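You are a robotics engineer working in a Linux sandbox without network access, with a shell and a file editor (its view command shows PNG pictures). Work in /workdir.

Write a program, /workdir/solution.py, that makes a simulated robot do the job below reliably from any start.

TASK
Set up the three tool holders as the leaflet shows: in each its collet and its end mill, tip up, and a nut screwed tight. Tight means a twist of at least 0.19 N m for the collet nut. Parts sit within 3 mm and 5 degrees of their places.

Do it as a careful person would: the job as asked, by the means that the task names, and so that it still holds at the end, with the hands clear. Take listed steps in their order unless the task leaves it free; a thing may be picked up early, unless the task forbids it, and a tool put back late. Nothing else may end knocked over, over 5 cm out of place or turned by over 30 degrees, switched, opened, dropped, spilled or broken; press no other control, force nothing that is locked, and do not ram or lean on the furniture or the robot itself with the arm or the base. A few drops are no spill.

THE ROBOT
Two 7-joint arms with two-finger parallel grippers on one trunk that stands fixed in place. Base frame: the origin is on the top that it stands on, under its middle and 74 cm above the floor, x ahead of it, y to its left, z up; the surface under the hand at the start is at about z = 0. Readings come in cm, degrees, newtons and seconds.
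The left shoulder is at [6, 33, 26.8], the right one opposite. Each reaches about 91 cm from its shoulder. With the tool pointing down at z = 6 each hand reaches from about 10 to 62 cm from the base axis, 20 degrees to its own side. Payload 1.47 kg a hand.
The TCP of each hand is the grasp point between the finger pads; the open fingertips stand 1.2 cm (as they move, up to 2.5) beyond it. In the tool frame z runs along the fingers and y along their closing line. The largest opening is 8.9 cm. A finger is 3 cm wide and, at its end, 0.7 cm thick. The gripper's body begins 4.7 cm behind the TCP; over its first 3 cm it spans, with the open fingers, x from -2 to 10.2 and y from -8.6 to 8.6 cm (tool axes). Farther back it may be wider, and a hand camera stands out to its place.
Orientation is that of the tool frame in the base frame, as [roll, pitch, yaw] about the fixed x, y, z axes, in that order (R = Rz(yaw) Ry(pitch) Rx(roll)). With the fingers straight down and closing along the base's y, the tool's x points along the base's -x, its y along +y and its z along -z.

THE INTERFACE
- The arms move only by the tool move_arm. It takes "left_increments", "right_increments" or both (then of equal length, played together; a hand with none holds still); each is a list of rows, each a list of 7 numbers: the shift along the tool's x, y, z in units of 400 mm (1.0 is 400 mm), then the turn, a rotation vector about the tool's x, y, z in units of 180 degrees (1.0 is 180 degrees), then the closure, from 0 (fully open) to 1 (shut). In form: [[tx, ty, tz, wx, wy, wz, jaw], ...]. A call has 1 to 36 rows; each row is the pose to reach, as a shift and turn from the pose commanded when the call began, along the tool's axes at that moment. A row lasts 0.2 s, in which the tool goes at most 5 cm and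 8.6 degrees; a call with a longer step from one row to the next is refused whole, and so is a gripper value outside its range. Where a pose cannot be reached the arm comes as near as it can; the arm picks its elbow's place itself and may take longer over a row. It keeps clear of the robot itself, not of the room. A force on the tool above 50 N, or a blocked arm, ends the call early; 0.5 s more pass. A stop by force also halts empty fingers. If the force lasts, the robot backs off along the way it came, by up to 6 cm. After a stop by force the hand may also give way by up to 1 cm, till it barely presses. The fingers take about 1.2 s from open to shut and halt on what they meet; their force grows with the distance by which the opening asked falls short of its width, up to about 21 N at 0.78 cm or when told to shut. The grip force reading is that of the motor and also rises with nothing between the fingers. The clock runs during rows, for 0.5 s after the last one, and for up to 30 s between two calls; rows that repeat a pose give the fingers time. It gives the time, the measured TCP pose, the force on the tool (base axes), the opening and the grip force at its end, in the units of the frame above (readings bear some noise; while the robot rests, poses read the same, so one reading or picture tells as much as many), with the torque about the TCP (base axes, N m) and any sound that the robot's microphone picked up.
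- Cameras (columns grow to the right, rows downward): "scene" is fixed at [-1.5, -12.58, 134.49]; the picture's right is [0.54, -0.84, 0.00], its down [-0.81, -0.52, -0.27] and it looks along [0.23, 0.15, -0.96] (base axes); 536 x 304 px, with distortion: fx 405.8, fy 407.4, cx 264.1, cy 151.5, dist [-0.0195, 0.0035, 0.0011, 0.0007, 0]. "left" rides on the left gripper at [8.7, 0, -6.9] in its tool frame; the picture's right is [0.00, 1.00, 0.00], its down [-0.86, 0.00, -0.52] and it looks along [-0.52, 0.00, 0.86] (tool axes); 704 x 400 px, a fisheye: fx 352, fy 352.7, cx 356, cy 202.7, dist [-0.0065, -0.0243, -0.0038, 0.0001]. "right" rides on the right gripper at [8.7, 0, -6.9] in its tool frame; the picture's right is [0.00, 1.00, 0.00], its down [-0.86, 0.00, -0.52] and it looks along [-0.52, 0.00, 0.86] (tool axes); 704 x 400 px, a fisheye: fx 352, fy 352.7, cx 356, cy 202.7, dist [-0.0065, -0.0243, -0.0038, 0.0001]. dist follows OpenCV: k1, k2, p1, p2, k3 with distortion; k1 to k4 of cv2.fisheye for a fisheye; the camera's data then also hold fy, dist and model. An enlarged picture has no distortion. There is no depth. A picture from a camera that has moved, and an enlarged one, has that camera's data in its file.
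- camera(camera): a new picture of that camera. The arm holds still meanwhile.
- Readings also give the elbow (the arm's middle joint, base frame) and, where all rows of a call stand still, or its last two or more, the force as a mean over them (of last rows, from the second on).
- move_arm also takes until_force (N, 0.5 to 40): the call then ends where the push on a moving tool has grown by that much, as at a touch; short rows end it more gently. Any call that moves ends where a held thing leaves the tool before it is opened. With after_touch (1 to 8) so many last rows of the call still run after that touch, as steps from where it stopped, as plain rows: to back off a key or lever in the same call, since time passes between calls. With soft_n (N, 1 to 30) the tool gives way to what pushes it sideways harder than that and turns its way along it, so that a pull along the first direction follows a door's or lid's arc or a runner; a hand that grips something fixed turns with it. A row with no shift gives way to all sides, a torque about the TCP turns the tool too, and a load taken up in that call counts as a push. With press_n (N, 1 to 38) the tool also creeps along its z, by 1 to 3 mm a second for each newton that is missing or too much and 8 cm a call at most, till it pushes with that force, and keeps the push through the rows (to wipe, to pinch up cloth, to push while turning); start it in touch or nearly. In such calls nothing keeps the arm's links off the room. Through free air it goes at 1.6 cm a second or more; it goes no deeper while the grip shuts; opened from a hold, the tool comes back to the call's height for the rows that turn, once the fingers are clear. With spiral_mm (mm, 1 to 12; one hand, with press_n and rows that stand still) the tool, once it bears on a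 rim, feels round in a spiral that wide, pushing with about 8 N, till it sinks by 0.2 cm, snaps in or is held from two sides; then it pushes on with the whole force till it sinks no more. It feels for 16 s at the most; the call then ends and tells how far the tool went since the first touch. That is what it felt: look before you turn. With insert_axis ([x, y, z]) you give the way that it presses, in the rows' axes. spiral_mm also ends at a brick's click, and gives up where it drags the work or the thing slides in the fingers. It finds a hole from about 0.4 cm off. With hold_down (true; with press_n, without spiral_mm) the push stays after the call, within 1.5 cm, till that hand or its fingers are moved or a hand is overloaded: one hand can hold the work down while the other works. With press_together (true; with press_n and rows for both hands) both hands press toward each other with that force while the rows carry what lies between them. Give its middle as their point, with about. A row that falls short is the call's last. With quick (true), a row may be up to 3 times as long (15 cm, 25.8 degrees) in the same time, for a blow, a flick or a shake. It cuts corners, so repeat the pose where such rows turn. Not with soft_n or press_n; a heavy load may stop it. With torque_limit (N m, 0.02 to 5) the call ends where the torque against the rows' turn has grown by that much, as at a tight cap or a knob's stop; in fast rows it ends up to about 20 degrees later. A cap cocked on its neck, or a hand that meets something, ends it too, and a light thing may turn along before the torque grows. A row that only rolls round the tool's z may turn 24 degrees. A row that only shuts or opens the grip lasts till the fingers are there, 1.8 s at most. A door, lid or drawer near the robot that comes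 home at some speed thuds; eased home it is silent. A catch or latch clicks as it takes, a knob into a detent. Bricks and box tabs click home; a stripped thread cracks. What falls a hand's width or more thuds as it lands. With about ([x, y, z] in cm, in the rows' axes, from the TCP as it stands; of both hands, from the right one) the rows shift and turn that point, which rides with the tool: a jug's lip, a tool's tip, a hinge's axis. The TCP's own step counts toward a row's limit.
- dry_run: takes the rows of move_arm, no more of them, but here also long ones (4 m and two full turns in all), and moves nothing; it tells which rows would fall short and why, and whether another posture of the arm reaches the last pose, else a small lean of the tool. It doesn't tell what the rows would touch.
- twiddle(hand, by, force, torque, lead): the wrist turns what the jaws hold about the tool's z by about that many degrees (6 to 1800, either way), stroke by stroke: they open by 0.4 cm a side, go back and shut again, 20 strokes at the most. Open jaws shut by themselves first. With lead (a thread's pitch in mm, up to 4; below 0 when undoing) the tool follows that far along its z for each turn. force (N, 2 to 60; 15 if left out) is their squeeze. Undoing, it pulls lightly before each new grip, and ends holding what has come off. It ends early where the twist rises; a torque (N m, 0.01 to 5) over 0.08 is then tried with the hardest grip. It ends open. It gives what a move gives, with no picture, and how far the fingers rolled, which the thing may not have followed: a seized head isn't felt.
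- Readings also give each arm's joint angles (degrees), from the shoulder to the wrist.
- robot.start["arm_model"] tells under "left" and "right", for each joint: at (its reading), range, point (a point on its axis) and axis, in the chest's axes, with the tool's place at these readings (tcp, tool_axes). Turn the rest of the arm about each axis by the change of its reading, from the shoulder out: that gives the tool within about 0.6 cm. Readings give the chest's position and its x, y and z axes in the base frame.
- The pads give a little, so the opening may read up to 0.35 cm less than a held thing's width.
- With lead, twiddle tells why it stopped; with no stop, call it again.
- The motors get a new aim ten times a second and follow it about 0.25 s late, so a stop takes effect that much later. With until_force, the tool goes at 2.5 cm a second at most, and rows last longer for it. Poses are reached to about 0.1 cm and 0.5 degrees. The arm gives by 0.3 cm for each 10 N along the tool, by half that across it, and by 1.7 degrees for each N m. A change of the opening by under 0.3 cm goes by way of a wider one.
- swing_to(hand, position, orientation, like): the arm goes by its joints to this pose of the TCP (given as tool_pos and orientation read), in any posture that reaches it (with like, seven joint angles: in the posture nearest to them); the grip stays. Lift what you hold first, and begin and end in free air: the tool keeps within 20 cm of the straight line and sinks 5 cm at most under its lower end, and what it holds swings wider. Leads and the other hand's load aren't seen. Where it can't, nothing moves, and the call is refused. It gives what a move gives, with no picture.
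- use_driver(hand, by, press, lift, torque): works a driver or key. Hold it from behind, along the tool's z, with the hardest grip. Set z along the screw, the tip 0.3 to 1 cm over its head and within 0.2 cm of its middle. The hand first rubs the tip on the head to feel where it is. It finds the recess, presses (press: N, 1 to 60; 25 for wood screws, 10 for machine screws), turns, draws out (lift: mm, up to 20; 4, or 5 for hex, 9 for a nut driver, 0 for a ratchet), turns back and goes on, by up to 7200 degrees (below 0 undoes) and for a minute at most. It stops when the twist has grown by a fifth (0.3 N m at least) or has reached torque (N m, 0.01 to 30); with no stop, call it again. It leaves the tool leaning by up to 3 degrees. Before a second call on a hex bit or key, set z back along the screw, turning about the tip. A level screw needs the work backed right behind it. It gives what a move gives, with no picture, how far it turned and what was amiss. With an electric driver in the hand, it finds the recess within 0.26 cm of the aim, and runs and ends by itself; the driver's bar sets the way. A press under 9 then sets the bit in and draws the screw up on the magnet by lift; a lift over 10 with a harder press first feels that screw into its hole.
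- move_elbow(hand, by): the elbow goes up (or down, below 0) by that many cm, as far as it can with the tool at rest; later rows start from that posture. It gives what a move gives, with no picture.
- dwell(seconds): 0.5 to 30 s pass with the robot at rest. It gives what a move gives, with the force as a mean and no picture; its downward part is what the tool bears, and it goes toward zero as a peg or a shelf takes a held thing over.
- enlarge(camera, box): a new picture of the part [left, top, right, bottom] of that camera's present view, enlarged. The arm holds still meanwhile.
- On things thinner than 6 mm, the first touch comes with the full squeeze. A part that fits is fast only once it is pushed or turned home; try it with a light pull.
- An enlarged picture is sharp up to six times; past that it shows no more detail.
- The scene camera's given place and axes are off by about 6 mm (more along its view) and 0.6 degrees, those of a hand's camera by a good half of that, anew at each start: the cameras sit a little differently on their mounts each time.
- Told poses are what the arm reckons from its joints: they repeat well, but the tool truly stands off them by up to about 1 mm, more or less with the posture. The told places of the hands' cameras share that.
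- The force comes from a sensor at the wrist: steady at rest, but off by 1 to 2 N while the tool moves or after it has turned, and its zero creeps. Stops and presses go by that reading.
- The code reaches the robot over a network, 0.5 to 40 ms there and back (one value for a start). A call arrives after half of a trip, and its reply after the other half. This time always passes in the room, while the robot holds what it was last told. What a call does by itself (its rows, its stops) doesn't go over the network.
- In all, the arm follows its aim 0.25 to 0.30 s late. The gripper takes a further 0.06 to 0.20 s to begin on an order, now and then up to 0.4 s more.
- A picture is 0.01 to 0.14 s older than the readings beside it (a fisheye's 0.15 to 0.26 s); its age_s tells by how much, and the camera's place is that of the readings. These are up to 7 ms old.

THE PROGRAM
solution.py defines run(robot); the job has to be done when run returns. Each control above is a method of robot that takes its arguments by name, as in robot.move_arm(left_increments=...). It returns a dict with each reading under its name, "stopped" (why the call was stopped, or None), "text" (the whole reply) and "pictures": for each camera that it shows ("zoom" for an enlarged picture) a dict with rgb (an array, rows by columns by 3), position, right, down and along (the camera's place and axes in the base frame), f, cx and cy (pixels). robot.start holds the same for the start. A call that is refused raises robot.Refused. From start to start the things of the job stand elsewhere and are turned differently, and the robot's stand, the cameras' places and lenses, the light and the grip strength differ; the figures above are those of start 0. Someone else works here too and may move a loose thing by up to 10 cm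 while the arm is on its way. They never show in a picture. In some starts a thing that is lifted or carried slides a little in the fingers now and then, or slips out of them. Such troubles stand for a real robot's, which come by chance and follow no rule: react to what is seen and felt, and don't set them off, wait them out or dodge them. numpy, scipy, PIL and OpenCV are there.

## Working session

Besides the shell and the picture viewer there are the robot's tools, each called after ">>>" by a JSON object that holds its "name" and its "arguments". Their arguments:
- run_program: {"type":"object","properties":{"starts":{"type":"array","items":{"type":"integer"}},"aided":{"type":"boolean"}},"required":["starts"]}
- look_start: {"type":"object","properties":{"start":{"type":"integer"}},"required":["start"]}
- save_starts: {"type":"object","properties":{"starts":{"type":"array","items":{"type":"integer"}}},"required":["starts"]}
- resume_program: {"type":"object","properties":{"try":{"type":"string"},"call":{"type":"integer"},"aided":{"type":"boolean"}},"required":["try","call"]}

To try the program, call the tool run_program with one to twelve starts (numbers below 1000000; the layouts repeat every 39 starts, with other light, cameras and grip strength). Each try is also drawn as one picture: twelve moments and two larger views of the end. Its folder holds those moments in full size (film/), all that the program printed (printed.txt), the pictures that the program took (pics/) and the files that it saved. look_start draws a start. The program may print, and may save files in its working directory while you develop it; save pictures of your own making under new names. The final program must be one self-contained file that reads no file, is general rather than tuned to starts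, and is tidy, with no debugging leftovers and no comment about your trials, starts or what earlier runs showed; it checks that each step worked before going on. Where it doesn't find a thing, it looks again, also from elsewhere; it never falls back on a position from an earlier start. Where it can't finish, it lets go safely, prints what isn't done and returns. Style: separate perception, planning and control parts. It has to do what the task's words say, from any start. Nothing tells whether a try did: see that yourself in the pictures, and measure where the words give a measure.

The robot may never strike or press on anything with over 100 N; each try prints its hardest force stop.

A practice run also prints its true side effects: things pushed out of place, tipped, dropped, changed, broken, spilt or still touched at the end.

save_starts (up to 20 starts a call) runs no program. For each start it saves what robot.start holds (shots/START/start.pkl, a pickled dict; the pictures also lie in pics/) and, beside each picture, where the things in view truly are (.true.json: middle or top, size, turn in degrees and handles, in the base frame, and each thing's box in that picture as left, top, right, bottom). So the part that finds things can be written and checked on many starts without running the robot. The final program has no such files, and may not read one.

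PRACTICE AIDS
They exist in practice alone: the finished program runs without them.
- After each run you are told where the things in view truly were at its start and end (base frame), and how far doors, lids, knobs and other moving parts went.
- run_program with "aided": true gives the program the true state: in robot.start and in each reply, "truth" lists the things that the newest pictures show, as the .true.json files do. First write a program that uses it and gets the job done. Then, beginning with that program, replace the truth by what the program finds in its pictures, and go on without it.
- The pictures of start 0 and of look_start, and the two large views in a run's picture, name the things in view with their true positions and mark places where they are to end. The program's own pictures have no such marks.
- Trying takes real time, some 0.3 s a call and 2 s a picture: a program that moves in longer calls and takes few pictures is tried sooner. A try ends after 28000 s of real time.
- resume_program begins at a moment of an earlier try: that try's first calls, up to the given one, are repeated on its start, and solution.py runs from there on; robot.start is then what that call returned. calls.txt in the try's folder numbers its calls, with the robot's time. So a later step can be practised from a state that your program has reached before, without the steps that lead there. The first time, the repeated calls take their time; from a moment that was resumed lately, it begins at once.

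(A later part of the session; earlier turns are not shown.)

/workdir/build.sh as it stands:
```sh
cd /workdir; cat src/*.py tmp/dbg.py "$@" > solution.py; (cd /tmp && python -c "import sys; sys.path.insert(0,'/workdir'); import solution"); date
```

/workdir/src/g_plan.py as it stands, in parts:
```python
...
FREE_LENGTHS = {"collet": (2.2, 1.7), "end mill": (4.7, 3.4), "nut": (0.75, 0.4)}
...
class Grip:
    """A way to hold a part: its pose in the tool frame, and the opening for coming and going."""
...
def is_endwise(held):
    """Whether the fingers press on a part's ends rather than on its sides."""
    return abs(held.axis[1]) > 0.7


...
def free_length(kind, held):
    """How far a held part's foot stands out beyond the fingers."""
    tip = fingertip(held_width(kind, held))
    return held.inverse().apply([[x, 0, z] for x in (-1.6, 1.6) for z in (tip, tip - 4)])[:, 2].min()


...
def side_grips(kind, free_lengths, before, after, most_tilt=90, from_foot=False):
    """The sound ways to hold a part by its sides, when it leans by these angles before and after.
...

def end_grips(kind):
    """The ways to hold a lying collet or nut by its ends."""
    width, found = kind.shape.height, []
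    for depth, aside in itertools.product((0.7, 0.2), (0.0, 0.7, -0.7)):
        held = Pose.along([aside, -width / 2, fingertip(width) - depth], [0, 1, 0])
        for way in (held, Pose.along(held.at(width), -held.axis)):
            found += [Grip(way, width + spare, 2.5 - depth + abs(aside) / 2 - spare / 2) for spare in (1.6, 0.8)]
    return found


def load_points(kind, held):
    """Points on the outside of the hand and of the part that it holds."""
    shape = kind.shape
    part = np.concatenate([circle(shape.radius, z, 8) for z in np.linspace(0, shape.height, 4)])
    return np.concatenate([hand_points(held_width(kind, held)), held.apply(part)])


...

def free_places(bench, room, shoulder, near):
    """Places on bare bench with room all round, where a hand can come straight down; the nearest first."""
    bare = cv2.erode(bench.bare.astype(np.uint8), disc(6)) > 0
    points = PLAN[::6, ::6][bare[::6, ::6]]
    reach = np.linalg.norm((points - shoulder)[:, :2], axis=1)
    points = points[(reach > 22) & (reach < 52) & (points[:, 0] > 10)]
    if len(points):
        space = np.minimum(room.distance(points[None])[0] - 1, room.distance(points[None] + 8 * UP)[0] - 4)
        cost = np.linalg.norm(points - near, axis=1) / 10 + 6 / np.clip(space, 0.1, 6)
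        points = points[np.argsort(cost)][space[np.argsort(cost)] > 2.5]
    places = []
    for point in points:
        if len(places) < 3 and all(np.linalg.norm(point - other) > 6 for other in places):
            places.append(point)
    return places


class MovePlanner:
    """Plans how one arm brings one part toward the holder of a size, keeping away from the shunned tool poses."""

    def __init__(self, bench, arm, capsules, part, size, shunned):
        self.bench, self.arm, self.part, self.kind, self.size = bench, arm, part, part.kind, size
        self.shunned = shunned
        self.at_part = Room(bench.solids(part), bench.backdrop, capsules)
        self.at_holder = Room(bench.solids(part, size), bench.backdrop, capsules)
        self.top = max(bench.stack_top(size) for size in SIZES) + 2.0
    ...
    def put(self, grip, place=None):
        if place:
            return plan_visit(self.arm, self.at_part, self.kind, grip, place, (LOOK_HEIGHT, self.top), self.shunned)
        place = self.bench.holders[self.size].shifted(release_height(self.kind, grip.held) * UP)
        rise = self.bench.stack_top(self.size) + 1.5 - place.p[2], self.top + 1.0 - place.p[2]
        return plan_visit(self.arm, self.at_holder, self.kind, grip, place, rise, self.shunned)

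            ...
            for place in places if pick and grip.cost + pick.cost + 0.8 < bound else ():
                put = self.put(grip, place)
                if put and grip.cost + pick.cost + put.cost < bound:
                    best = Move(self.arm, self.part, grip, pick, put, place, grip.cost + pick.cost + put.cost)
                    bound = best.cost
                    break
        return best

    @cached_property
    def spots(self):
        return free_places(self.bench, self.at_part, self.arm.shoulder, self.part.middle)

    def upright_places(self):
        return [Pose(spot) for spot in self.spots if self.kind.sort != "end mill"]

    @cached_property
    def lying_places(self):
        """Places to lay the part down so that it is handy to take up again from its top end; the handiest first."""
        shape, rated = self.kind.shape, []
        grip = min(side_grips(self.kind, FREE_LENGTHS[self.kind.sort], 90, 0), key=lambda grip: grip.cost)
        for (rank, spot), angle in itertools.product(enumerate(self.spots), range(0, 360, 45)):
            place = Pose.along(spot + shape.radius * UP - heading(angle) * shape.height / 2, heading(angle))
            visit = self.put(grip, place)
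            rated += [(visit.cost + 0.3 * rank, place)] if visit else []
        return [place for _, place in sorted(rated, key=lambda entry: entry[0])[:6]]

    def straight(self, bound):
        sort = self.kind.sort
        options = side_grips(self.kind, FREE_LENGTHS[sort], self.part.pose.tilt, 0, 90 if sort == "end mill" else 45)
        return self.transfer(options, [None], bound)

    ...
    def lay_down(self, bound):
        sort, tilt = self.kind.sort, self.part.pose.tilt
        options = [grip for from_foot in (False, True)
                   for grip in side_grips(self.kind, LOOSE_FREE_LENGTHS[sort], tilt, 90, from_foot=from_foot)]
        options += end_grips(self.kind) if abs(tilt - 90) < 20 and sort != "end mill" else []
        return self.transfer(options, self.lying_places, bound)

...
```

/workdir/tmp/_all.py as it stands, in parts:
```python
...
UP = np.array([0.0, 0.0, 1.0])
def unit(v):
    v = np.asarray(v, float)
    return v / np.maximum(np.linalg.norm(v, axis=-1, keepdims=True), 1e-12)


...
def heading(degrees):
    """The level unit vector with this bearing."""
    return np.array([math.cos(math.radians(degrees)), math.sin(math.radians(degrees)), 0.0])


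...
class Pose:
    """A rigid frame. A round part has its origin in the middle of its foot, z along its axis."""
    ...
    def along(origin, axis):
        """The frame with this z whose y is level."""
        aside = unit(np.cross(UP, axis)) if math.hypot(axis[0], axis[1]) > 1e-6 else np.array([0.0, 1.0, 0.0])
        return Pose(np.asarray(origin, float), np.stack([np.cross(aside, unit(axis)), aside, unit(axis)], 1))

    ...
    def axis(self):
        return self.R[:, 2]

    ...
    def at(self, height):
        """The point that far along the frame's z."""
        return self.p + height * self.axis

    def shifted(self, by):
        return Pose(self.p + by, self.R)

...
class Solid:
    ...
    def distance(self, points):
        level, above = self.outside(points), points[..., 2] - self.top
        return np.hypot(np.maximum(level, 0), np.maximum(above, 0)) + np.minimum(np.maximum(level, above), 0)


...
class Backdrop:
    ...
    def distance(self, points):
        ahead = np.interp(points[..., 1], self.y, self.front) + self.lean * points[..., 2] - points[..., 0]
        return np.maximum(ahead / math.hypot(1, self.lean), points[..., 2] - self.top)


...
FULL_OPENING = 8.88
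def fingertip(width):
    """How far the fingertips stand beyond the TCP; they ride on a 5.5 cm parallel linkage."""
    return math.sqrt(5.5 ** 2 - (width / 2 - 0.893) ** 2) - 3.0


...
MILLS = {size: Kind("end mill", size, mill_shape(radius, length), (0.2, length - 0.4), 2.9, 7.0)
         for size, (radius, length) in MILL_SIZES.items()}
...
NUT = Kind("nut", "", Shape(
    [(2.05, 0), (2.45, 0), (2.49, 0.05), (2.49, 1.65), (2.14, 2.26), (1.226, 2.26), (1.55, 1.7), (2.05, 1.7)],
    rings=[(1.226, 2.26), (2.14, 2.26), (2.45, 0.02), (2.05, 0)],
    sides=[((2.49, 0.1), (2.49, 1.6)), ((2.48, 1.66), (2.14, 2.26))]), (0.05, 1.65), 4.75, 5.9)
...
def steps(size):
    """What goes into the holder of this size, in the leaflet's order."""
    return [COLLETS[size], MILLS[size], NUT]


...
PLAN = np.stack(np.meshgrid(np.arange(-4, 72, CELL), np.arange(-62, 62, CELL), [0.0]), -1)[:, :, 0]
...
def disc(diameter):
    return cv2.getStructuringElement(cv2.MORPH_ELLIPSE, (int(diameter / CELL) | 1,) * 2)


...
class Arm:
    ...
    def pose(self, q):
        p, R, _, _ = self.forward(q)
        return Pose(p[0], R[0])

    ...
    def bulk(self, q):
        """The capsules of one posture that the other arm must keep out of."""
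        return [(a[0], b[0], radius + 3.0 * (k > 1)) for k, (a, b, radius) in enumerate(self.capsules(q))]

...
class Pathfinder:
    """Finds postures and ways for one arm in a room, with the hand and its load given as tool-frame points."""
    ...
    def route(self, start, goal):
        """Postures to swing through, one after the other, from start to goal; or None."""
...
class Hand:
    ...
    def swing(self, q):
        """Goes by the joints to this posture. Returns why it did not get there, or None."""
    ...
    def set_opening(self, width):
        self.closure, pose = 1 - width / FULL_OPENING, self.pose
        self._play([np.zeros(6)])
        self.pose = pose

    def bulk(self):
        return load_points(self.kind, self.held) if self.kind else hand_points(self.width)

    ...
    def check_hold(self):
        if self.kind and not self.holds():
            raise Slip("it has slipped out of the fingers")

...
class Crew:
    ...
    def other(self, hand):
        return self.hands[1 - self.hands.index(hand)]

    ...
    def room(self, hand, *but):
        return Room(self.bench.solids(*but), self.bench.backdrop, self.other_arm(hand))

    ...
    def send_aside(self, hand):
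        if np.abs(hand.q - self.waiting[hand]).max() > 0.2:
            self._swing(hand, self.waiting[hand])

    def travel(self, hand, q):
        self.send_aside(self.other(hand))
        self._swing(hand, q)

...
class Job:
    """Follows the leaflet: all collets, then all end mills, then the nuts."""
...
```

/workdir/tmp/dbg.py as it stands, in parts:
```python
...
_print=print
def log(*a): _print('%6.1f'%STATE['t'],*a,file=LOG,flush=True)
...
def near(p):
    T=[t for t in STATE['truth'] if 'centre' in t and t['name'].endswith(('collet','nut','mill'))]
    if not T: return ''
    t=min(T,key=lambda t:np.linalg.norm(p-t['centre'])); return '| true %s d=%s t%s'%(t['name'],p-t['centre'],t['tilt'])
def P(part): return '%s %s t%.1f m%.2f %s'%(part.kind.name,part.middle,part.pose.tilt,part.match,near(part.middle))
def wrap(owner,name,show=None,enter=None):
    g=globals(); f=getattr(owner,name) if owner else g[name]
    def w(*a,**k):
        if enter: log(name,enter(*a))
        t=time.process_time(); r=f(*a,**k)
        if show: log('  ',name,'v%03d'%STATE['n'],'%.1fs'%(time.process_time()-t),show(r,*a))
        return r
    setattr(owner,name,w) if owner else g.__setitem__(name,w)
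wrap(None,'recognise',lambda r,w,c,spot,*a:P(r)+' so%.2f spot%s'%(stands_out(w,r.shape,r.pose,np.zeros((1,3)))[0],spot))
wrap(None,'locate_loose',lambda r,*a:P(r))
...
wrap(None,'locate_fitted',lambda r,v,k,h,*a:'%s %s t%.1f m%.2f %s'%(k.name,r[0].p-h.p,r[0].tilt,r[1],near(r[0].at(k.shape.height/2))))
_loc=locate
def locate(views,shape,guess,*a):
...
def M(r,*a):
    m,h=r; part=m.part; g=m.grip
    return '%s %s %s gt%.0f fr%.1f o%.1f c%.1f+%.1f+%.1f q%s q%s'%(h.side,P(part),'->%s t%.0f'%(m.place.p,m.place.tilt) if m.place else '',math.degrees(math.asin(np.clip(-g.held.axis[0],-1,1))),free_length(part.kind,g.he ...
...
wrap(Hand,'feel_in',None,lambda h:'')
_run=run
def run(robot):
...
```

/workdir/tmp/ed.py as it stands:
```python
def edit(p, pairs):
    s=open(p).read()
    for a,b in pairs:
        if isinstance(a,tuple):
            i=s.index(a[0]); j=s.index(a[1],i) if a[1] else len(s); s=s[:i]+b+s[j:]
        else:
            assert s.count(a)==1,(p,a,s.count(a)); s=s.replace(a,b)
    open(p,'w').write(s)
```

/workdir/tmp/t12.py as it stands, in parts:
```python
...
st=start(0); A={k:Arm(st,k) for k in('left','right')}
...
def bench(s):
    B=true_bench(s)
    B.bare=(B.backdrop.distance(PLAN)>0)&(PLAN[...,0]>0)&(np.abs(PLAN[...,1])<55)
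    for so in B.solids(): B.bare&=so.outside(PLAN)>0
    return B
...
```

```bash
cd /workdir && python - <<'EOF'
exec(open('tmp/ed.py').read())
edit('src/g_plan.py',[
(('    @cached_property\n    def lying_places','    def straight(self'),'''    @cached_property
    def lying_places(self):
        """Places to lay the part down from where it can go on to the holder or be stood up; the handiest first."""
        shape, rated = self.kind.shape, []
        options = side_grips(self.kind, FREE_LENGTHS[self.kind.sort], 90, 0)
        for grip in sorted(options, key=lambda grip: grip.cost)[:2]:
            onward = next(filter(None, (self.put(grip, place) for place in [None] + self.upright_places())), None)
            for (rank, spot), angle in itertools.product(enumerate(self.spots), range(0, 360, 45)) if onward else ():
                place = Pose.along(spot + shape.radius * UP - heading(angle) * shape.height / 2, heading(angle))
                visit = self.put(grip, place)
                if visit and grip.cost + visit.cost + onward.cost < 8.5:
                    rated.append((visit.cost + onward.cost + 0.2 * rank, place))
        return [place for _, place in sorted(rated, key=lambda entry: entry[0])[:6]]

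'''),
(('def free_places','class MovePlanner'),'''def free_places(bench, room, shoulder, near):
    """Places on bare bench with room all round for a hand; the nearest and most open first."""
    bare = cv2.erode(bench.bare.astype(np.uint8), disc(6)) > 0
    points = PLAN[::6, ::6][bare[::6, ::6]]
    reach = np.linalg.norm((points - shoulder)[:, :2], axis=1)
    points = points[(reach > 22) & (reach < 52) & (points[:, 0] > 10)]
    if len(points):
        space = np.minimum(room.distance(points[None])[0] - 1, room.distance(points[None] + 8 * UP)[0] - 4)
        order = np.argsort(np.linalg.norm(points - near, axis=1) / 15 + 9 / np.clip(space, 0.1, 7))
        points = points[order][space[order] > 2.5]
    places = []
    for point in points:
        if len(places) < 4 and all(np.linalg.norm(point - other) > 9 for other in places):
            places.append(point)
    return places


'''),
('''        options += end_grips(self.kind) if abs(tilt - 90) < 20 and sort != "end mill" else []
''','''        options += end_grips(self.kind) if abs(tilt - 90) < 20 else []
'''),
(('def end_grips','def load_points'),'''def end_grips(kind):
    """The ways to hold a lying part by its ends."""
    width, found = kind.shape.height, []
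    openings = [opening for opening in (width + 1.6, width + 1.0, width + 0.55) if opening < FULL_OPENING]
    for depth, aside in itertools.product(np.unique(np.minimum([0.2, 0.7], kind.shape.radius - 0.12)), (0, 0.7, -0.7, 1.3, -1.3)):
        held = Pose.along([aside, -width / 2, fingertip(width) - depth], [0, 1, 0]) if openings else None
        for way in (held, Pose.along(held.at(width), -held.axis)) if held else ():
            found += [Grip(way, opening, 3.0 - depth + abs(aside) - (opening - width) / 2) for opening in openings]
    return found


'''),
])
s=open('tmp/dbg.py').read()
a=s.index("wrap(None,'recognise'"); b=s.index("_loc=locate")
s=s[:a]+'''wrap(None,'recognise',lambda r,w,st,c,spot,*a:P(r[0])+' ev%.2f spot%s'%(r[1],spot))
wrap(None,'locate_loose',lambda r,*a:P(r))
_st=shines_through
def shines_through(*a):
    r=_st(*a); STATE['oe']=r; return r
wrap(None,'has_mill',lambda r,*a:'%s %.2f'%(r,STATE['oe']))
wrap(None,'locate_held',lambda r,v,k,e:'%s ax%s m%.2f change %s %s'%(r[0].p,r[0].axis,r[1],r[0].p-e.p,near((v.tool*r[0]).at(k.shape.height/2))))
wrap(None,'locate_fitted',lambda r,v,k,st,*a:'%s %s t%.1f m%.2f %s'%(k.name,r.pose.p-st[0][1].p,r.pose.tilt,r.match,near(r.middle)) if r else k.name+' none '+near(st[0][1].at(6)))
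'''+s[b:]
a=s.index("def M(r"); b=s.index("_run=run")
s=s[:a]+'''def M(m,job,*a):
    if m is None: return 'NONE'
    part=m.part; g=m.grip
    return '%s %s %s gt%s fr%.1f o%.1f c%.1f+%.1f+%.1f q%s q%s'%('left' if m.arm is job.crew.hands[0].arm else 'right',P(part),'->%s t%.0f'%(m.place.p,m.place.tilt) if m.place else '','END' if is_endwise(g.held) else round(math.degrees(math.atan2(-g.held.axis[0],-g.held.axis[2]))),free_length(part.kind,g.held),g.opening,g.cost,m.pick.cost,m.put.cost,np.degrees(m.pick.q).round(),np.degrees(m.put.q).round())
wrap(Job,'plan',M)
wrap(Job,'fit',None,lambda s,k,z:k.name+' '+z)
wrap(Job,'tighten',None,lambda s,z:z)
for n in('insert','set_down','put_back'): wrap(Job,n,None,lambda s,h,*a:'%s w%.2f'%(h.side,h.width))
wrap(Hand,'let_go',None,lambda h,*a:'foot %s F%s'%(h.held and (h.pose*h.held).p,h.force))
wrap(Hand,'feel_in',None,lambda h:'')
wrap(Scout,'inspect',None,lambda s,k:k.name)
wrap(Scout,'review',None,lambda s,h,*a:'%s %s v%03d'%(h.side,h.pose.p.round(),STATE['n']+1))
'''+s[b:]
open('tmp/dbg.py','w').write(s)
EOF
cat > tmp/chaos.py <<'EOF'


# ---------------- test harness: drops each part once on its way, to practise the recovery
RNG=np.random.default_rng(); DROPS=[]
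_pick=Job.pick; _fit=Job.fit
def pick(self,hand,move):
    if not DROPS: return _pick(self,hand,move)
    mode=RNG.choice(['lift','hover','swing','holder'],p=[.3,.15,.4,.15])
    slide=hand.slide
    def drop(p):
        DROPS.pop(); log('DROP',mode,move.part.kind.name,'from',(hand.pose*hand.held).p)
        c=hand.closure; hand.closure=1-(hand.width+1.5)/FULL_OPENING
        slide(hand.pose.shifted(p),step=max(np.linalg.norm(p)/3,.01)); hand.set_opening(0); hand.robot.dwell(seconds=3); hand.check_hold()
    if mode=='lift':
        def s2(target,**k):
            if k.get('step')==2.0 and hand.kind and DROPS:
                d=target.p-hand.pose.p; slide(hand.pose.shifted(d*RNG.uniform(0,.8))); hand.slide=slide; drop(2*UP)
            return slide(target,**k)
        hand.slide=s2
    try: part=_pick(self,hand,move)
    finally: hand.slide=slide
    if mode=='hover': drop(0*UP)
    if mode=='swing':
        self.crew.send_aside(self.crew.other(hand))
        goal=Pathfinder(hand.arm,self.crew.room(hand),hand.bulk()).route(hand.q,move.put.q)[0]
        s=RNG.uniform(.1,.75); q0=hand.q; hand.swing(q0+s*(goal-q0)); hand.check_hold()
        d=hand.arm.pose(goal).p-hand.pose.p; d[2]=0; drop(unit(d)*min(7,np.linalg.norm(d)))
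    if mode=='holder':
        self.crew.travel(hand,move.put.q); drop(0*UP)
    return part
Job.pick=pick
SKIP=set()
def fit(self,kind,size):
    if size in SKIP and kind is not NUT: return
    DROPS[:]=[1]; t=STATE['t']
    try: _fit(self,kind,size); log('RESULT ok',kind.name,'%.0fs'%(STATE['t']-t))
    except Stuck as e:
        log('RESULT FAIL',kind.name,e); _print('FAIL',kind.name,e); SKIP.add(size); self.bench.fitted[size]=steps(size)[:steps(size).index(kind)+1]
        if kind.sort=='collet': self.bench.fitted[size].append(MILLS[size])
Job.fit=fit
Job.tighten=lambda s,z:None
EOF
sh build.sh tmp/chaos.py; (timeout 400 python tmp/t26.py 3 25 > tmp/a.txt & timeout 400 python tmp/t26.py 4 25 > tmp/b.txt; wait); cat tmp/a.txt tmp/b.txt | cut -c1-250
```

```text
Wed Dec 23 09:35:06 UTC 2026
27 small collet [18.2 15.8  1.5] ax [-0.1 -1.   0. ] gap5.5 20s L small co (18,16) t90 ->90 gt90 fr-0.1 o1.6 c0.1+2.2+0.9 | L small co (36,13) t90 ->0 gt-60 fr1.0 o1.6 c2.8+1.3+2.2 | L small co (20,16) t0 gt10 fr2.2 o1.6 c0.8+1.0+0.7
36 large collet [22.6 26.2  1.5] ax [ 0.2 -1.   0. ] gap10.0 31s R large co (23,26) t90 ->90 gt90 fr1.0 o1.6 c0.1+2.0+0.8 | L large co (44,2) t90 ->90 gt-90 fr1.0 o1.6 c0.0+0.8+1.0 | L large co (32,24) t90 ->0 gt-60 fr1.0 o1.6 c2.8+0.8+1.8 | L large 
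20 medium end mill [ 38.7 -23.    1.4] ax [ 0.7 -0.7  0. ] gap0.0 5s NONE
10 large end mill [44.4  0.5  0.8] ax [-0.2  1.   0. ] gap0.7 5s NONE
8 large end mill [ 33.5 -11.2   8.2] ax [ 0.9 -0.5  0. ] gap1.9 6s NONE
25 22 [ 0 15  8  1  1]
17 large end mill [ 38.8 -27.5   1.6] ax [-0. -1.  0.] gap0.2 5s NONE
25 24 [ 0 15 10]
```

>>> {"name": "run_program", "arguments": {"starts": [3,5,6,8,10,11], "aided": true}}

```text
start 3: the program ran to its end; ended at 845 s after 562 calls; force stops 0; side effects: cc nut was dropped, not set down; cc nut was dropped, not set down; cc mill was dropped, not set down; cc nut was dropped, not set down; cc mill was dropped, not set down; cc collet was dropped, not set down; picture: runs/021_start3/film.png
truly, at the start (base frame, cm): setting block middle [27.4, 5.1, 6.7], turned -166.0 degrees; small collet middle [28.7, 41.0, 2.1], turned 39.0 degrees; small end mill middle [26.4, -16.4, 4.6], turned -86.0 degrees; medium collet middle [46.3, 42.9, 2.1], turned -74.0 degrees; medium end mill middle [33.6, -18.9, 5.0], turned -86.0 degrees; large collet middle [48.9, 11.7, 2.1], turned 34.0 degrees; large end mill middle [40.8, -21.4, 5.4], turned -86.0 degrees; collet nut middle [30.0, 31.4, 2.0], turned 76.0 degrees; collet nut middle [18.9, 26.6, 1.1], turned 66.0 degrees; collet nut middle [38.2, 30.4, 1.9], turned 57.0 degrees; end mill board middle [33.2, -18.9, 1.7], turned -86.0 degrees; blue t-shirt middle [61.9, -34.3, 4.4], its own corners (two of the hem, then the upper outer ends) [[61.8, -22.0, 0.2], [62.6, -36.2, 0.1], [52.3, -24.1, 0.1], [67.6, -27.1, 0.1]], the middle of its top edge [58.5, -47.9, 0.5], 13% lying open; leaflet middle [64.7, 11.9, 13.3], turned -95.0 degrees; collet board middle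 [33.5, 30.5, 0.9], turned -90.0 degrees
truly, at the end (base frame, cm): setting block middle [27.4, 5.1, 6.7], turned -166.0 degrees; small collet middle [34.8, 10.7, 12.4], turned -125.0 degrees; medium collet middle [28.7, -0.2, 12.4], turned 37.0 degrees; medium end mill middle [28.7, -0.2, 14.5], turned 1.0 degrees; large collet middle [18.3, 6.6, 12.4], turned -166.0 degrees; large end mill middle [18.3, 6.6, 14.9], turned -69.0 degrees; collet nut middle [28.7, -0.2, 13.2], turned 59.0 degrees; collet nut middle [18.3, 6.6, 13.9], turned 21.0 degrees; collet nut middle [34.8, 10.7, 13.9], turned 102.0 degrees; collet board middle [33.5, 30.5, 0.9], turned -90.0 degrees; end mill board middle [33.2, -19.0, 1.7], turned -86.0 degrees; grey t-shirt middle [61.2, 45.3, 5.1], its own corners (two of the hem, then the upper outer ends) [[58.5, 36.4, 0.2], [60.3, 41.2, 0.1], [67.6, 34.9, 1.7], [65.7, 38.0, 0.5]], the middle of its top edge [61.1, 48.1, 9.7], 10% lying open; blue t-shirt middle [61.9, -34.3, 4.4], its own corners (two of the hem, then the upper outer ends) [[61.8, -22.0, 0.2], [62.6, -36.2, 0.1], [52.3, -24.1, 0.1], [67.6, -27.1, 0.1]], the middle of its top edge [58.5, -47.9, 0.5], 13% lying open
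134 small collet: it has slipped out of the fingers
240 medium collet: it has slipped out of the fingers
376 large collet: it has slipped out of the fingers
488 small end mill: it has slipped out of the fingers
524 medium end mill: it has slipped out of the fingers
543 medium end mill: it has slipped out of the fingers
603 large end mill: it has slipped out of the fingers
668 nut: it has slipped out of the fingers
732 nut: it has slipped out of the fingers
782 nut: it has slipped out of the fingers
845 Not done: the nut of the small holder is not tight; the nut of the medium holder is not ti

start 5: the program ran to its end; ended at 856 s after 550 calls; force stops 0; side effects: cc mill was dropped, not set down; cc mill was dropped, not set down; cc collet was dropped, not set down; cc nut was dropped, not set down; cc collet was dropped, not set down; picture: runs/021_start5/film.png
truly, at the start (base frame, cm): setting block middle [20.9, 5.2, 6.7], turned 73.0 degrees; small collet middle [43.9, 28.2, 2.9], turned 113.0 degrees; small end mill middle [26.9, -16.5, 4.6], turned -90.0 degrees; medium collet middle [31.6, 42.1, 2.1], turned -131.0 degrees; medium end mill middle [33.9, -19.5, 5.0], turned -90.0 degrees; large collet middle [42.4, 22.4, 2.9], turned 165.0 degrees; large end mill middle [40.9, -22.5, 5.4], turned -90.0 degrees; collet nut middle [44.9, 14.3, 1.1], turned -44.0 degrees; collet nut middle [43.8, 4.4, 1.1], turned 173.0 degrees; collet nut middle [44.1, 41.8, 1.1], turned 17.0 degrees; leaflet middle [66.4, 2.8, 13.3], turned -89.0 degrees; end mill board middle [33.5, -19.5, 1.7], turned -90.0 degrees; collet board middle [33.5, 30.5, 0.9], turned -90.0 degrees; blue t-shirt middle [61.9, -34.3, 4.4], its own corners (two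 of the hem, then the upper outer ends) [[61.8, -22.0, 0.2], [62.6, -36.2, 0.1], [52.3, -24.1, 0.1], [67.6, -27.1, 0.1]], the middle of its top edge [58.5, -47.9, 0.5], 13% lying open
truly, at the end (base frame, cm): setting block middle [20.9, 5.2, 6.7], turned 73.0 degrees; small collet middle [22.0, -4.0, 12.4], turned 17.0 degrees; small end mill middle [22.0, -4.0, 14.1], turned -70.0 degrees; medium collet middle [15.6, 6.8, 12.4], turned 94.0 degrees; medium end mill middle [15.6, 6.8, 14.5], turned -141.0 degrees; large collet middle [26.9, 12.3, 12.4], turned 113.0 degrees; large end mill middle [26.9, 12.3, 14.9], turned 2.0 degrees; collet nut middle [22.0, -4.0, 13.9], turned -82.0 degrees; collet nut middle [48.3, -10.3, 1.1], turned -94.0 degrees; collet nut middle [15.6, 6.8, 13.9], turned -139.0 degrees; collet board middle [33.5, 30.5, 0.9], turned -90.0 degrees; end mill board middle [33.5, -19.5, 1.7], turned -90.0 degrees; grey t-shirt middle [61.4, 45.2, 5.4], its own corners (two of the hem, then the upper outer ends) [[58.5, 36.4, 0.2], [60.3, 41.2, 0.1], [67.5, 34.9, 1.7], [65.7, 38.0, 0.5]], the middle of its top edge [61.9, 48.2, 9.8], 10% lying open; blue t-shirt middle [61.9, -34.3, 4.4], its own corners (two of the hem, then the upper outer ends) [[61.8, -22.0, 0.2], [62.6, -36.2, 0.1], [52.3, -24.1, 0.1], [67.6, -27.1, 0.1]], the middle of its top edge [58.5, -47.9, 0.5], 13% lying open
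132 small collet: it has slipped out of the fingers
197 small collet: it is not seen where it was
255 medium collet: it has slipped out of the fingers
312 large collet: it has slipped out of the fingers
425 small end mill: it has slipped out of the fingers
431 small end mill: it is not seen where it was
461 medium end mill: it has slipped out of the fingers
483 medium end mill: the hand does not get down to it: stopped in row 7 (left hand): the force
510 medium end mill: the hand does not get down to it: stopped in row 7 (right hand): the forc
598 medium end mill: it is not seen to sit properly in the holder
633 large end mill: it has slipped out of the fingers
699 nut: it has slipped out of the fingers
795 nut: it has slipped out of the fingers
FAIL nut no way is found to take the nut to its holder
856 Not done: the nut of the small holder is not tight; the nut of the medium holder is not ti

start 6: the program ran to its end; ended at 1903 s after 1106 calls; force stops 0; side effects: cc nut was dropped, not set down; cc collet was dropped, not set down; cc nut was dropped, not set down; cc collet was dropped, not set down; picture: runs/021_start6/film.png
truly, at the start (base frame, cm): setting block middle [30.2, 5.6, 6.7], turned 16.0 degrees; small collet middle [30.6, 42.6, 2.1], turned -33.0 degrees; small end mill middle [26.9, -16.5, 4.6], turned -90.0 degrees; medium collet middle [48.7, 26.8, 2.1], turned -101.0 degrees; medium end mill middle [33.9, -19.5, 5.0], turned -90.0 degrees; large collet middle [49.0, 19.1, 2.1], turned 103.0 degrees; large end mill middle [40.9, -22.5, 5.4], turned -90.0 degrees; collet nut middle [31.6, 24.2, 2.0], turned -2.0 degrees; collet nut middle [22.4, 42.8, 1.1], turned -167.0 degrees; collet nut middle [20.7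, 32.7, 1.6], turned 167.0 degrees; end mill board middle [33.5, -19.5, 1.7], turned -90.0 degrees; leaflet middle [63.9, 5.0, 13.3], turned -90.0 degrees; collet board middle [33.5, 30.5, 0.9], turned -90.0 degrees; blue t-shirt middle [61.9, -34.3, 4.4], its own corners (two of the hem, then the upper outer ends) [[61.8, -22.0, 0.2], [62.6, -36.2, 0.1], [52.3, -24.2, 0.1], [67.6, -27.2, 0.1]], the middle of its top edge [58.5, -48.0, 0.5], 13% lying open
truly, at the end (base frame, cm): setting block middle [30.2, 5.6, 6.7], turned 16.0 degrees; small end mill middle [36.8, -2.2, 0.4], turned 106.0 degrees; medium collet middle [51.3, 20.9, 2.1], turned 149.0 degrees; medium end mill middle [33.9, -19.5, 5.0], turned -90.0 degrees; large collet middle [39.8, 4.8, 14.4], turned 38.0 degrees; large end mill middle [40.9, -22.5, 5.4], turned -90.0 degrees; collet nut middle [23.0, -0.2, 13.9], turned -138.0 degrees; collet nut middle [28.7, 10.9, 13.9], turned 65.0 degrees; collet nut middle [45.5, 58.0, 1.1], turned -122.0 degrees; collet board middle [33.6, 30.5, 0.9], turned -90.0 degrees; end mill board middle [33.5, -19.5, 1.7], turned -90.0 degrees; grey t-shirt middle [61.3, 45.2, 5.3], its own corners (two of the hem, then the upper outer ends) [[58.5, 36.4, 0.2], [60.3, 41.2, 0.1], [67.6, 34.9, 1.7], [65.7, 37.9, 0.5]], the middle of its top edge [61.7, 48.1, 9.7], 10% lying open; blue t-shirt middle [61.9, -34.3, 4.4], its own corners (two of the hem, then the upper outer ends) [[61.8, -22.0, 0.2], [62.6, -36.2, 0.1], [52.3, -24.2, 0.1], [67.6, -27.2, 0.1]], the middle of its top edge [58.5, -48.0, 0.5], 13% lying open
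122 small collet: it has slipped out of the fingers
181 small collet: it is not seen where it was
275 medium collet: it has slipped out of the fingers
301 medium collet: it has slipped out of the fingers
FAIL medium collet no way is found to take the medium collet to its holder
389 large collet: it has slipped out of the fingers
FAIL large collet the large collet is not found
644 small end mill: it has slipped out of the fingers
669 small end mill: it is not seen where it was
700 small end mill: it is not seen where it was
FAIL small end mill no way is found to take the small end mill to its holder
791 nut: it has slipped out of the fingers
857 nut: it has slipped out of the fingers
926 nut: it has slipped out of the fingers
961 nut: it does not get to the holder: stopped in row 8 (left hand): the force on the tool ch
1015 nut: it does not get to the holder: stopped in row 8 (left hand): the force on the tool ch
1076 nut: it does not get to the holder: stopped in row 7 (left hand): the force on the tool ch
1132 nut: it does not get to the holder: stopped in row 8 (left hand): the force on the tool ch
1141 nut: it has slipped out of the fingers
1175 nut: it does not get to the holder: stopped in row 8 (left hand): the force on the tool ch
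1236 nut: it does not get to the holder: stopped in row 8 (left hand): the force on the tool ch
1302 nut: it does not get to the holder: stopped in row 9 (left hand): the force on the tool ch
1368 nut: it does not get to the holder: stopped in row 9 (left hand): the force on the tool ch
1439 nut: it does not get to the holder: stopped in row 9 (left hand): the force on the tool ch
1509 nut: it does not get to the holder: stopped in row 8 (left hand): the force on the tool ch
1598 nut: it does not get to the holder: stopped in row 8 (left hand): the force on the tool ch
1613 nut: it has slipped out of the fingers
1676 nut: it does not get to the holder: stopped in row 8 (left hand): the force on the tool ch
FAIL nut the nut does not go into its holder
1903 Not done: the nut of the small holder is not tight; the nut of the medium holder is not ti

start 8: the program ran to its end; ended at 948 s after 651 calls; force stops 0; side effects: cc nut was dropped, not set down; cc mill was dropped, not set down; cc nut was dropped, not set down; picture: runs/021_start8/film.png
truly, at the start (base frame, cm): setting block middle [32.0, -6.8, 6.7], turned -89.0 degrees; small collet middle [20.3, 16.3, 2.1], turned -123.0 degrees; small end mill middle [27.5, -26.3, 4.6], turned -93.0 degrees; medium collet middle [46.0, 25.1, 2.1], turned -159.0 degrees; medium end mill middle [34.3, -29.6, 5.0], turned -93.0 degrees; large collet middle [33.2, 18.5, 3.0], turned -160.0 degrees; large end mill middle [41.2, -32.9, 5.4], turned -93.0 degrees; collet nut middle [48.0, 7.6, 1.1], turned -71.0 degrees; collet nut middle [35.9, 33.5, 1.1], turned -116.0 degrees; collet nut middle [19.3, 27.6, 1.1], turned 50.0 degrees; leaflet middle [64.4, -9.9, 13.3], turned -93.0 degrees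; end mill board middle [33.9, -29.6, 1.7], turned -93.0 degrees; collet board middle [33.5, 20.5, 0.9], turned -90.0 degrees; grey t-shirt middle [61.4, 35.2, 5.4], its own corners (two of the hem, then the upper outer ends) [[58.5, 26.4, 0.2], [60.3, 31.2, 0.1], [67.6, 24.9, 1.7], [65.7, 27.9, 0.5]], the middle of its top edge [61.9, 38.1, 9.8], 10% lying open
truly, at the end (base frame, cm): setting block middle [32.0, -6.8, 6.7], turned -89.0 degrees; small collet middle [28.2, 1.6, 12.4], turned -117.0 degrees; small end mill middle [28.2, 1.6, 14.1], turned -29.0 degrees; medium collet middle [45.9, 24.3, 1.8], turned 155.0 degrees; medium end mill middle [34.3, -29.6, 5.0], turned -93.0 degrees; large collet middle [28.4, -15.4, 12.4], turned -159.0 degrees; large end mill middle [28.4, -15.4, 14.9], turned -48.0 degrees; collet nut middle [28.2, 1.7, 13.9], turned -112.0 degrees; collet nut middle [37.5, -6.7, 13.9], turned 121.0 degrees; collet nut middle [28.4, -15.3, 13.9], turned 67.0 degrees; end mill board middle [33.9, -29.6, 1.7], turned -93.0 degrees; collet board middle [33.5, 20.5, 0.9], turned -90.0 degrees; grey t-shirt middle [61.4, 35.2, 5.4], its own corners (two of the hem, then the upper outer ends) [[58.5, 26.4, 0.2], [60.3, 31.2, 0.1], [67.6, 24.9, 1.7], [65.7, 27.9, 0.5]], the middle of its top edge [61.9, 38.1, 9.8], 10% lying open; blue t-shirt middle [61.9, -44.3, 4.4], its own corners (two of the hem, then the upper outer ends) [[61.8, -32.0, 0.2], [62.6, -46.2, 0.1], [52.3, -34.2, 0.1], [67.6, -37.2, 0.1]], the middle of its top edge [58.5, -58.0, 0.5], 13% lying open
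147 small collet: it has slipped out of the fingers
178 medium collet: it has slipped out of the fingers
FAIL medium collet the medium collet is not found
445 large collet: it has slipped out of the fingers
509 small end mill: it has slipped out of the fingers
569 large end mill: it has slipped out of the fingers
637 nut: it has slipped out of the fingers
702 nut: it has slipped out of the fingers
774 nut: it has slipped out of the fingers
789 nut: it is not seen where it was
841 nut: it has slipped out of the fingers
898 nut: it has slipped out of the fingers
948 Not done: the nut of the small holder is not tight; the nut of the medium holder is not ti

start 10: the program ran to its end; ended at 2305 s after 1412 calls; force stops 0; side effects: cc nut was dropped, not set down; cc collet was dropped, not set down; cc collet was dropped, not set down; cc nut was dropped, not set down; cc collet was dropped, not set down; cc mill was dropped, not set down; picture: runs/021_start10/film.png
truly, at the start (base frame, cm): setting block middle [29.2, 2.9, 6.7], turned 8.0 degrees; small collet middle [18.7, 34.4, 2.1], turned 53.0 degrees; small end mill middle [26.9, -16.5, 4.6], turned -90.0 degrees; medium collet middle [27.6, 28.4, 3.0], turned -35.0 degrees; medium end mill middle [33.9, -19.5, 5.0], turned -90.0 degrees; large collet middle [47.4, 27.3, 2.1], turned -133.0 degrees; large end mill middle [40.9, -22.5, 5.4], turned -90.0 degrees; collet nut middle [21.2, 42.6, 1.1], turned 28.0 degrees; collet nut middle [18.5, 27.9, 1.1], turned 100.0 degrees; collet nut middle [47.5, 18.0, 1.1], turned 88.0 degrees; blue t-shirt middle [61.9, -34.3, 4.4], its own corners (two of the hem, then the upper outer ends) [[61.8, -22.0, 0.2], [62.6, -36.2, 0.1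], [52.3, -24.1, 0.1], [67.6, -27.1, 0.1]], the middle of its top edge [58.5, -47.9, 0.5], 13% lying open; end mill board middle [33.5, -19.5, 1.7], turned -90.0 degrees; collet board middle [33.5, 30.5, 0.9], turned -90.0 degrees; leaflet middle [63.9, 2.4, 13.3], turned -91.0 degrees
truly, at the end (base frame, cm): setting block middle [29.2, 2.9, 6.7], turned 8.0 degrees; small collet middle [20.9, 23.9, 1.8], turned 137.0 degrees; small end mill middle [26.9, -16.5, 4.6], turned -90.0 degrees; medium collet middle [28.5, 8.4, 12.4], turned -138.0 degrees; medium end mill middle [28.5, 8.4, 14.5], turned -59.0 degrees; large collet middle [38.1, 0.4, 12.4], turned 148.0 degrees; large end mill middle [53.2, -4.9, 0.8], turned -4.0 degrees; collet nut middle [28.5, 8.4, 13.9], turned -52.0 degrees; collet nut middle [38.1, 0.4, 13.9], turned 176.0 degrees; collet nut middle [21.3, -1.8, 13.9], turned -49.0 degrees; collet board middle [33.5, 30.5, 0.9], turned -90.0 degrees; end mill board middle [33.5, -19.5, 1.7], turned -90.0 degrees; grey t-shirt middle [61.4, 45.2, 5.4], its own corners (two of the hem, then the upper outer ends) [[58.5, 36.4, 0.2], [60.3, 41.2, 0.1], [67.5, 34.9, 1.6], [65.7, 38.0, 0.5]], the middle of its top edge [61.9, 48.2, 9.8], 10% lying open; blue t-shirt middle [61.9, -34.3, 4.4], its own corners (two of the hem, then the upper outer ends) [[61.8, -22.0, 0.2], [62.6, -36.2, 0.1], [52.3, -24.1, 0.1], [67.6, -27.1, 0.1]], the middle of its top edge [58.5, -47.9, 0.5], 13% lying open
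130 small collet: it has slipped out of the fingers
332 small collet: it is not seen where it was
548 small collet: it is not seen where it was
777 small collet: it is not seen where it was
FAIL small collet the small collet is not found
1089 medium collet: it has slipped out of the fingers
1156 large collet: it has slipped out of the fingers
1262 medium end mill: it has slipped out of the fingers
1300 large end mill: it has slipped out of the fingers
solution.py:720: RuntimeWarning: Mean of empty slice.
  return view.shows(points, in_front).mean()
  ret = ret.dtype.type(ret / rcount)
1374 large end mill: it is not seen where it was
1412 large end mill: the fingers stand at 0.0 cm
1450 large end mill: it is not seen where it was
1538 large end mill: it is not seen where it was
1593 large end mill: it is not seen where it was
1633 large end mill: it is not seen where it was
1690 large end mill: the fingers stand at 0.0 cm
1732 large end mill: it is not seen where it was
1877 large end mill: it is not seen where it was
1964 large end mill: it is not seen where it was
FAIL large end mill no way is found to take the large end mill to its holder
2010 nut: it has slipped out of the fingers
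2075 nut: it has slipped out of the fingers
2154 nut: it has slipped out of the fingers
2295 nut: the large holder is not where it was
2305 Not done: the nut of the small holder is not tight; the nut of the medium holder is not ti

start 11: the program ran to its end; ended at 866 s after 571 calls; force stops 0; side effects: cc nut was dropped, not set down; picture: runs/021_start11/film.png
truly, at the start (base frame, cm): setting block middle [31.9, 0.0, 6.7], turned -90.0 degrees; small collet middle [48.6, 11.1, 2.1], turned -151.0 degrees; small end mill middle [26.9, -21.5, 4.6], turned -90.0 degrees; medium collet middle [39.9, 23.9, 2.9], turned 100.0 degrees; medium end mill middle [33.9, -24.5, 5.0], turned -90.0 degrees; large collet middle [46.8, -9.6, 2.1], turned 51.0 degrees; large end mill middle [40.9, -27.5, 5.4], turned -90.0 degrees; collet nut middle [47.7, 23.3, 1.1], turned 22.0 degrees; collet nut middle [19.5, 18.2, 1.1], turned -146.0 degrees; collet nut middle [46.7, 3.0, 1.1], turned -116.0 degrees; leaflet middle [62.9, 4.3, 13.3], turned -88.0 degrees; end mill board middle [33.5, -24.5, 1.7], turned -90.0 degrees; blue t-shirt middle [61.9, -39.3, 4.4], its own corners (two of the hem, then the upper outer ends) [[61.8, -27.0, 0.2], [62.6, -41.2, 0.1], [52.3, -29.1, 0.1], [67.6, -32.1, 0.1]], the middle of its top edge [58.5, -52.9, 0.5], 13% lying open; collet board middle [33.5, 25.5, 0.9], turned -90.0 degrees
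truly, at the end (base frame, cm): setting block middle [31.9, 0.0, 6.7], turned -90.0 degrees; small collet middle [28.3, 8.5, 12.4], turned -158.0 degrees; small end mill middle [28.3, 8.5, 14.1], turned -7.0 degrees; medium collet middle [37.5, 0.0, 12.4], turned 129.0 degrees; medium end mill middle [38.1, -23.7, 2.7], turned -81.0 degrees; large collet middle [28.3, -8.5, 12.4], turned 63.0 degrees; large end mill middle [28.3, -8.5, 14.9], turned -62.0 degrees; collet nut middle [28.3, 8.5, 13.9], turned 152.0 degrees; collet nut middle [37.5, 0.0, 13.9], turned -100.0 degrees; collet nut middle [35.5, -5.8, 8.5], turned 12.0 degrees; collet board middle [33.5, 25.5, 0.9], turned -90.0 degrees; end mill board middle [33.5, -24.5, 1.7], turned -90.0 degrees; grey t-shirt middle [61.4, 40.2, 5.4], its own corners (two of the hem, then the upper outer ends) [[58.5, 31.4, 0.2], [60.3, 36.2, 0.1], [67.5, 29.9, 1.7], [65.7, 33.0, 0.5]], the middle of its top edge [61.9, 43.2, 9.8], 10% lying open; blue t-shirt middle [61.9, -39.3, 4.4], its own corners (two of the hem, then the upper outer ends) [[61.8, -27.0, 0.2], [62.6, -41.2, 0.1], [52.3, -29.1, 0.1], [67.6, -32.1, 0.1]], the middle of its top edge [58.5, -52.9, 0.5], 13% lying open
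147 small collet: it has slipped out of the fingers
196 medium collet: it has slipped out of the fingers
258 large collet: it has slipped out of the fingers
311 small end mill: it has slipped out of the fingers
345 medium end mill: it has slipped out of the fingers
362 medium end mill: it lies otherwise than planned for
381 medium end mill: it is not seen where it was
410 medium end mill: it is not seen where it was
434 medium end mill: it is not seen where it was
FAIL medium end mill no way is found to take the medium end mill to its holder
574 large end mill: it has slipped out of the fingers
633 nut: it has slipped out of the fingers
663 nut: it has slipped out of the fingers
729 nut: it has slipped out of the fingers
806 nut: it has slipped out of the fingers
FAIL nut no way is found to take the nut to its holder
866 Not done: the nut of the small holder is not tight; the nut of the medium holder is not ti
```

```bash
cd /workdir && for s in 3 5 6 8 10 11; do echo "== $s"; grep -E "DROP|RESULT" runs/021_start$s/log.txt | awk '{$1="";printf "%s", $0; if($2=="RESULT") print ""}' | sed 's/ DROP //; s/RESULT/->/' | cut -c1-120; done
```

```text
== 3
lift small collet from [28.66 41.03 10.44] -> ok small collet 102s
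swing medium collet from [47.18 32.41 16.7 ] -> ok medium collet 144s
lift large collet from [48.87 11.74 12.5 ] -> ok large collet 105s
holder small end mill from [34.72 10.81 17.43] -> ok small end mill 39s
swing medium end mill from [ 33.71 -15.45 20.27] -> ok medium end mill 81s
swing large end mill from [ 38.88 -14.65 20.79] -> ok large end mill 64s
lift nut from [38.16 30.46 15.48] -> ok nut 65s
holder nut from [28.68 -0.33 22.49] -> ok nut 42s
lift nut from [18.92 26.61 16.76] -> ok nut 92s
== 5
swing small collet from [34.55 5.84 15.92] -> ok small collet 132s
lift medium collet from [31.61 42.07 8.21] -> ok medium collet 55s
swing large collet from [31.97 14.27 17.34] -> ok large collet 107s
holder small end mill from [22.08 -4.1 17.38] -> ok small end mill 42s
swing medium end mill from [ 32.66 -13.51 20.3 ] -> ok medium end mill 170s
hover large end mill from [ 41. -22.4 20.56] -> ok large end mill 62s
swing nut from [29.81 -2.54 22.41] -> ok nut 100s
holder nut from [15.58 6.79 22.46] -> ok nut 45s
 -> FAIL nut no way is found to take the nut to its holder
== 6
swing small collet from [35.38 30.95 16.15] -> ok small collet 165s
hover medium collet from [48.67 26.78 16.37] -> FAIL medium collet no way is found to take the medium collet to its hold
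holder large collet from [38.7 3.99 21.55] -> FAIL large collet the large collet is not found
lift small end mill from [ 26.96 -16.53 11.79] -> FAIL small end mill no way is found to take the small end mill to its 
lift nut from [31.68 24.24 12.79] -> ok nut 76s
lift nut from [22.42 42.82 17.55] -> ok nut 64s
swing nut from [23.54 30.41 23.33] -> FAIL nut the nut does not go into its holder
== 8
holder small collet from [28.29 1.62 16.31] -> ok small collet 40s
lift medium collet from [46.06 25.08 9.51] -> FAIL medium collet the medium collet is not found
lift large collet from [33.26 18.27 5.16] -> ok large collet 60s
lift small end mill from [ 27.5 -26.24 4.02] -> ok small end mill 62s
hover large end mill from [ 41.19 -32.85 20.62] -> ok large end mill 64s
hover nut from [48.06 7.6 21.46] -> ok nut 69s
lift nut from [35.97 33.48 11.77] -> ok nut 69s
lift nut from [19.4 27.58 5.79] -> ok nut 198s
== 10
swing small collet from [26.18 24.38 17.98] -> FAIL small collet the small collet is not found
hover medium collet from [27.54 28.25 19.8 ] -> ok medium collet 77s
hover large collet from [47.42 27.3 19.84] -> ok large collet 101s
holder medium end mill from [28.45 8.32 20.76] -> ok medium end mill 39s
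swing large end mill from [40.94 -9.25 21.67] -> FAIL large end mill no way is found to take the large end mill to its h
swing nut from [29.64 1.05 22.31] -> ok nut 74s
lift nut from [21.24 42.66 3.91] -> ok nut 69s
swing nut from [23.65 21.58 23.69] -> ok nut 184s
== 11
swing small collet from [38.48 8.42 16.82] -> ok small collet 57s
lift medium collet from [39.84 23.87 8.48] -> ok medium collet 53s
swing large collet from [39.47 -8.13 17.61] -> ok large collet 59s
holder small end mill from [28.21 8.57 17.35] -> ok small end mill 33s
lift medium end mill from [ 34.03 -24.5 8.34] -> FAIL medium end mill no way is found to take the medium end mill to its
lift large end mill from [ 41.02 -27.52 5.79] -> ok large end mill 77s
swing nut from [34.9 5.77 23.4 ] -> ok nut 92s
swing nut from [34.83 5.76 21.86] -> ok nut 74s
swing nut from [31.82 -3.86 22.58] -> FAIL nut no way is found to take the nut to its holder
```

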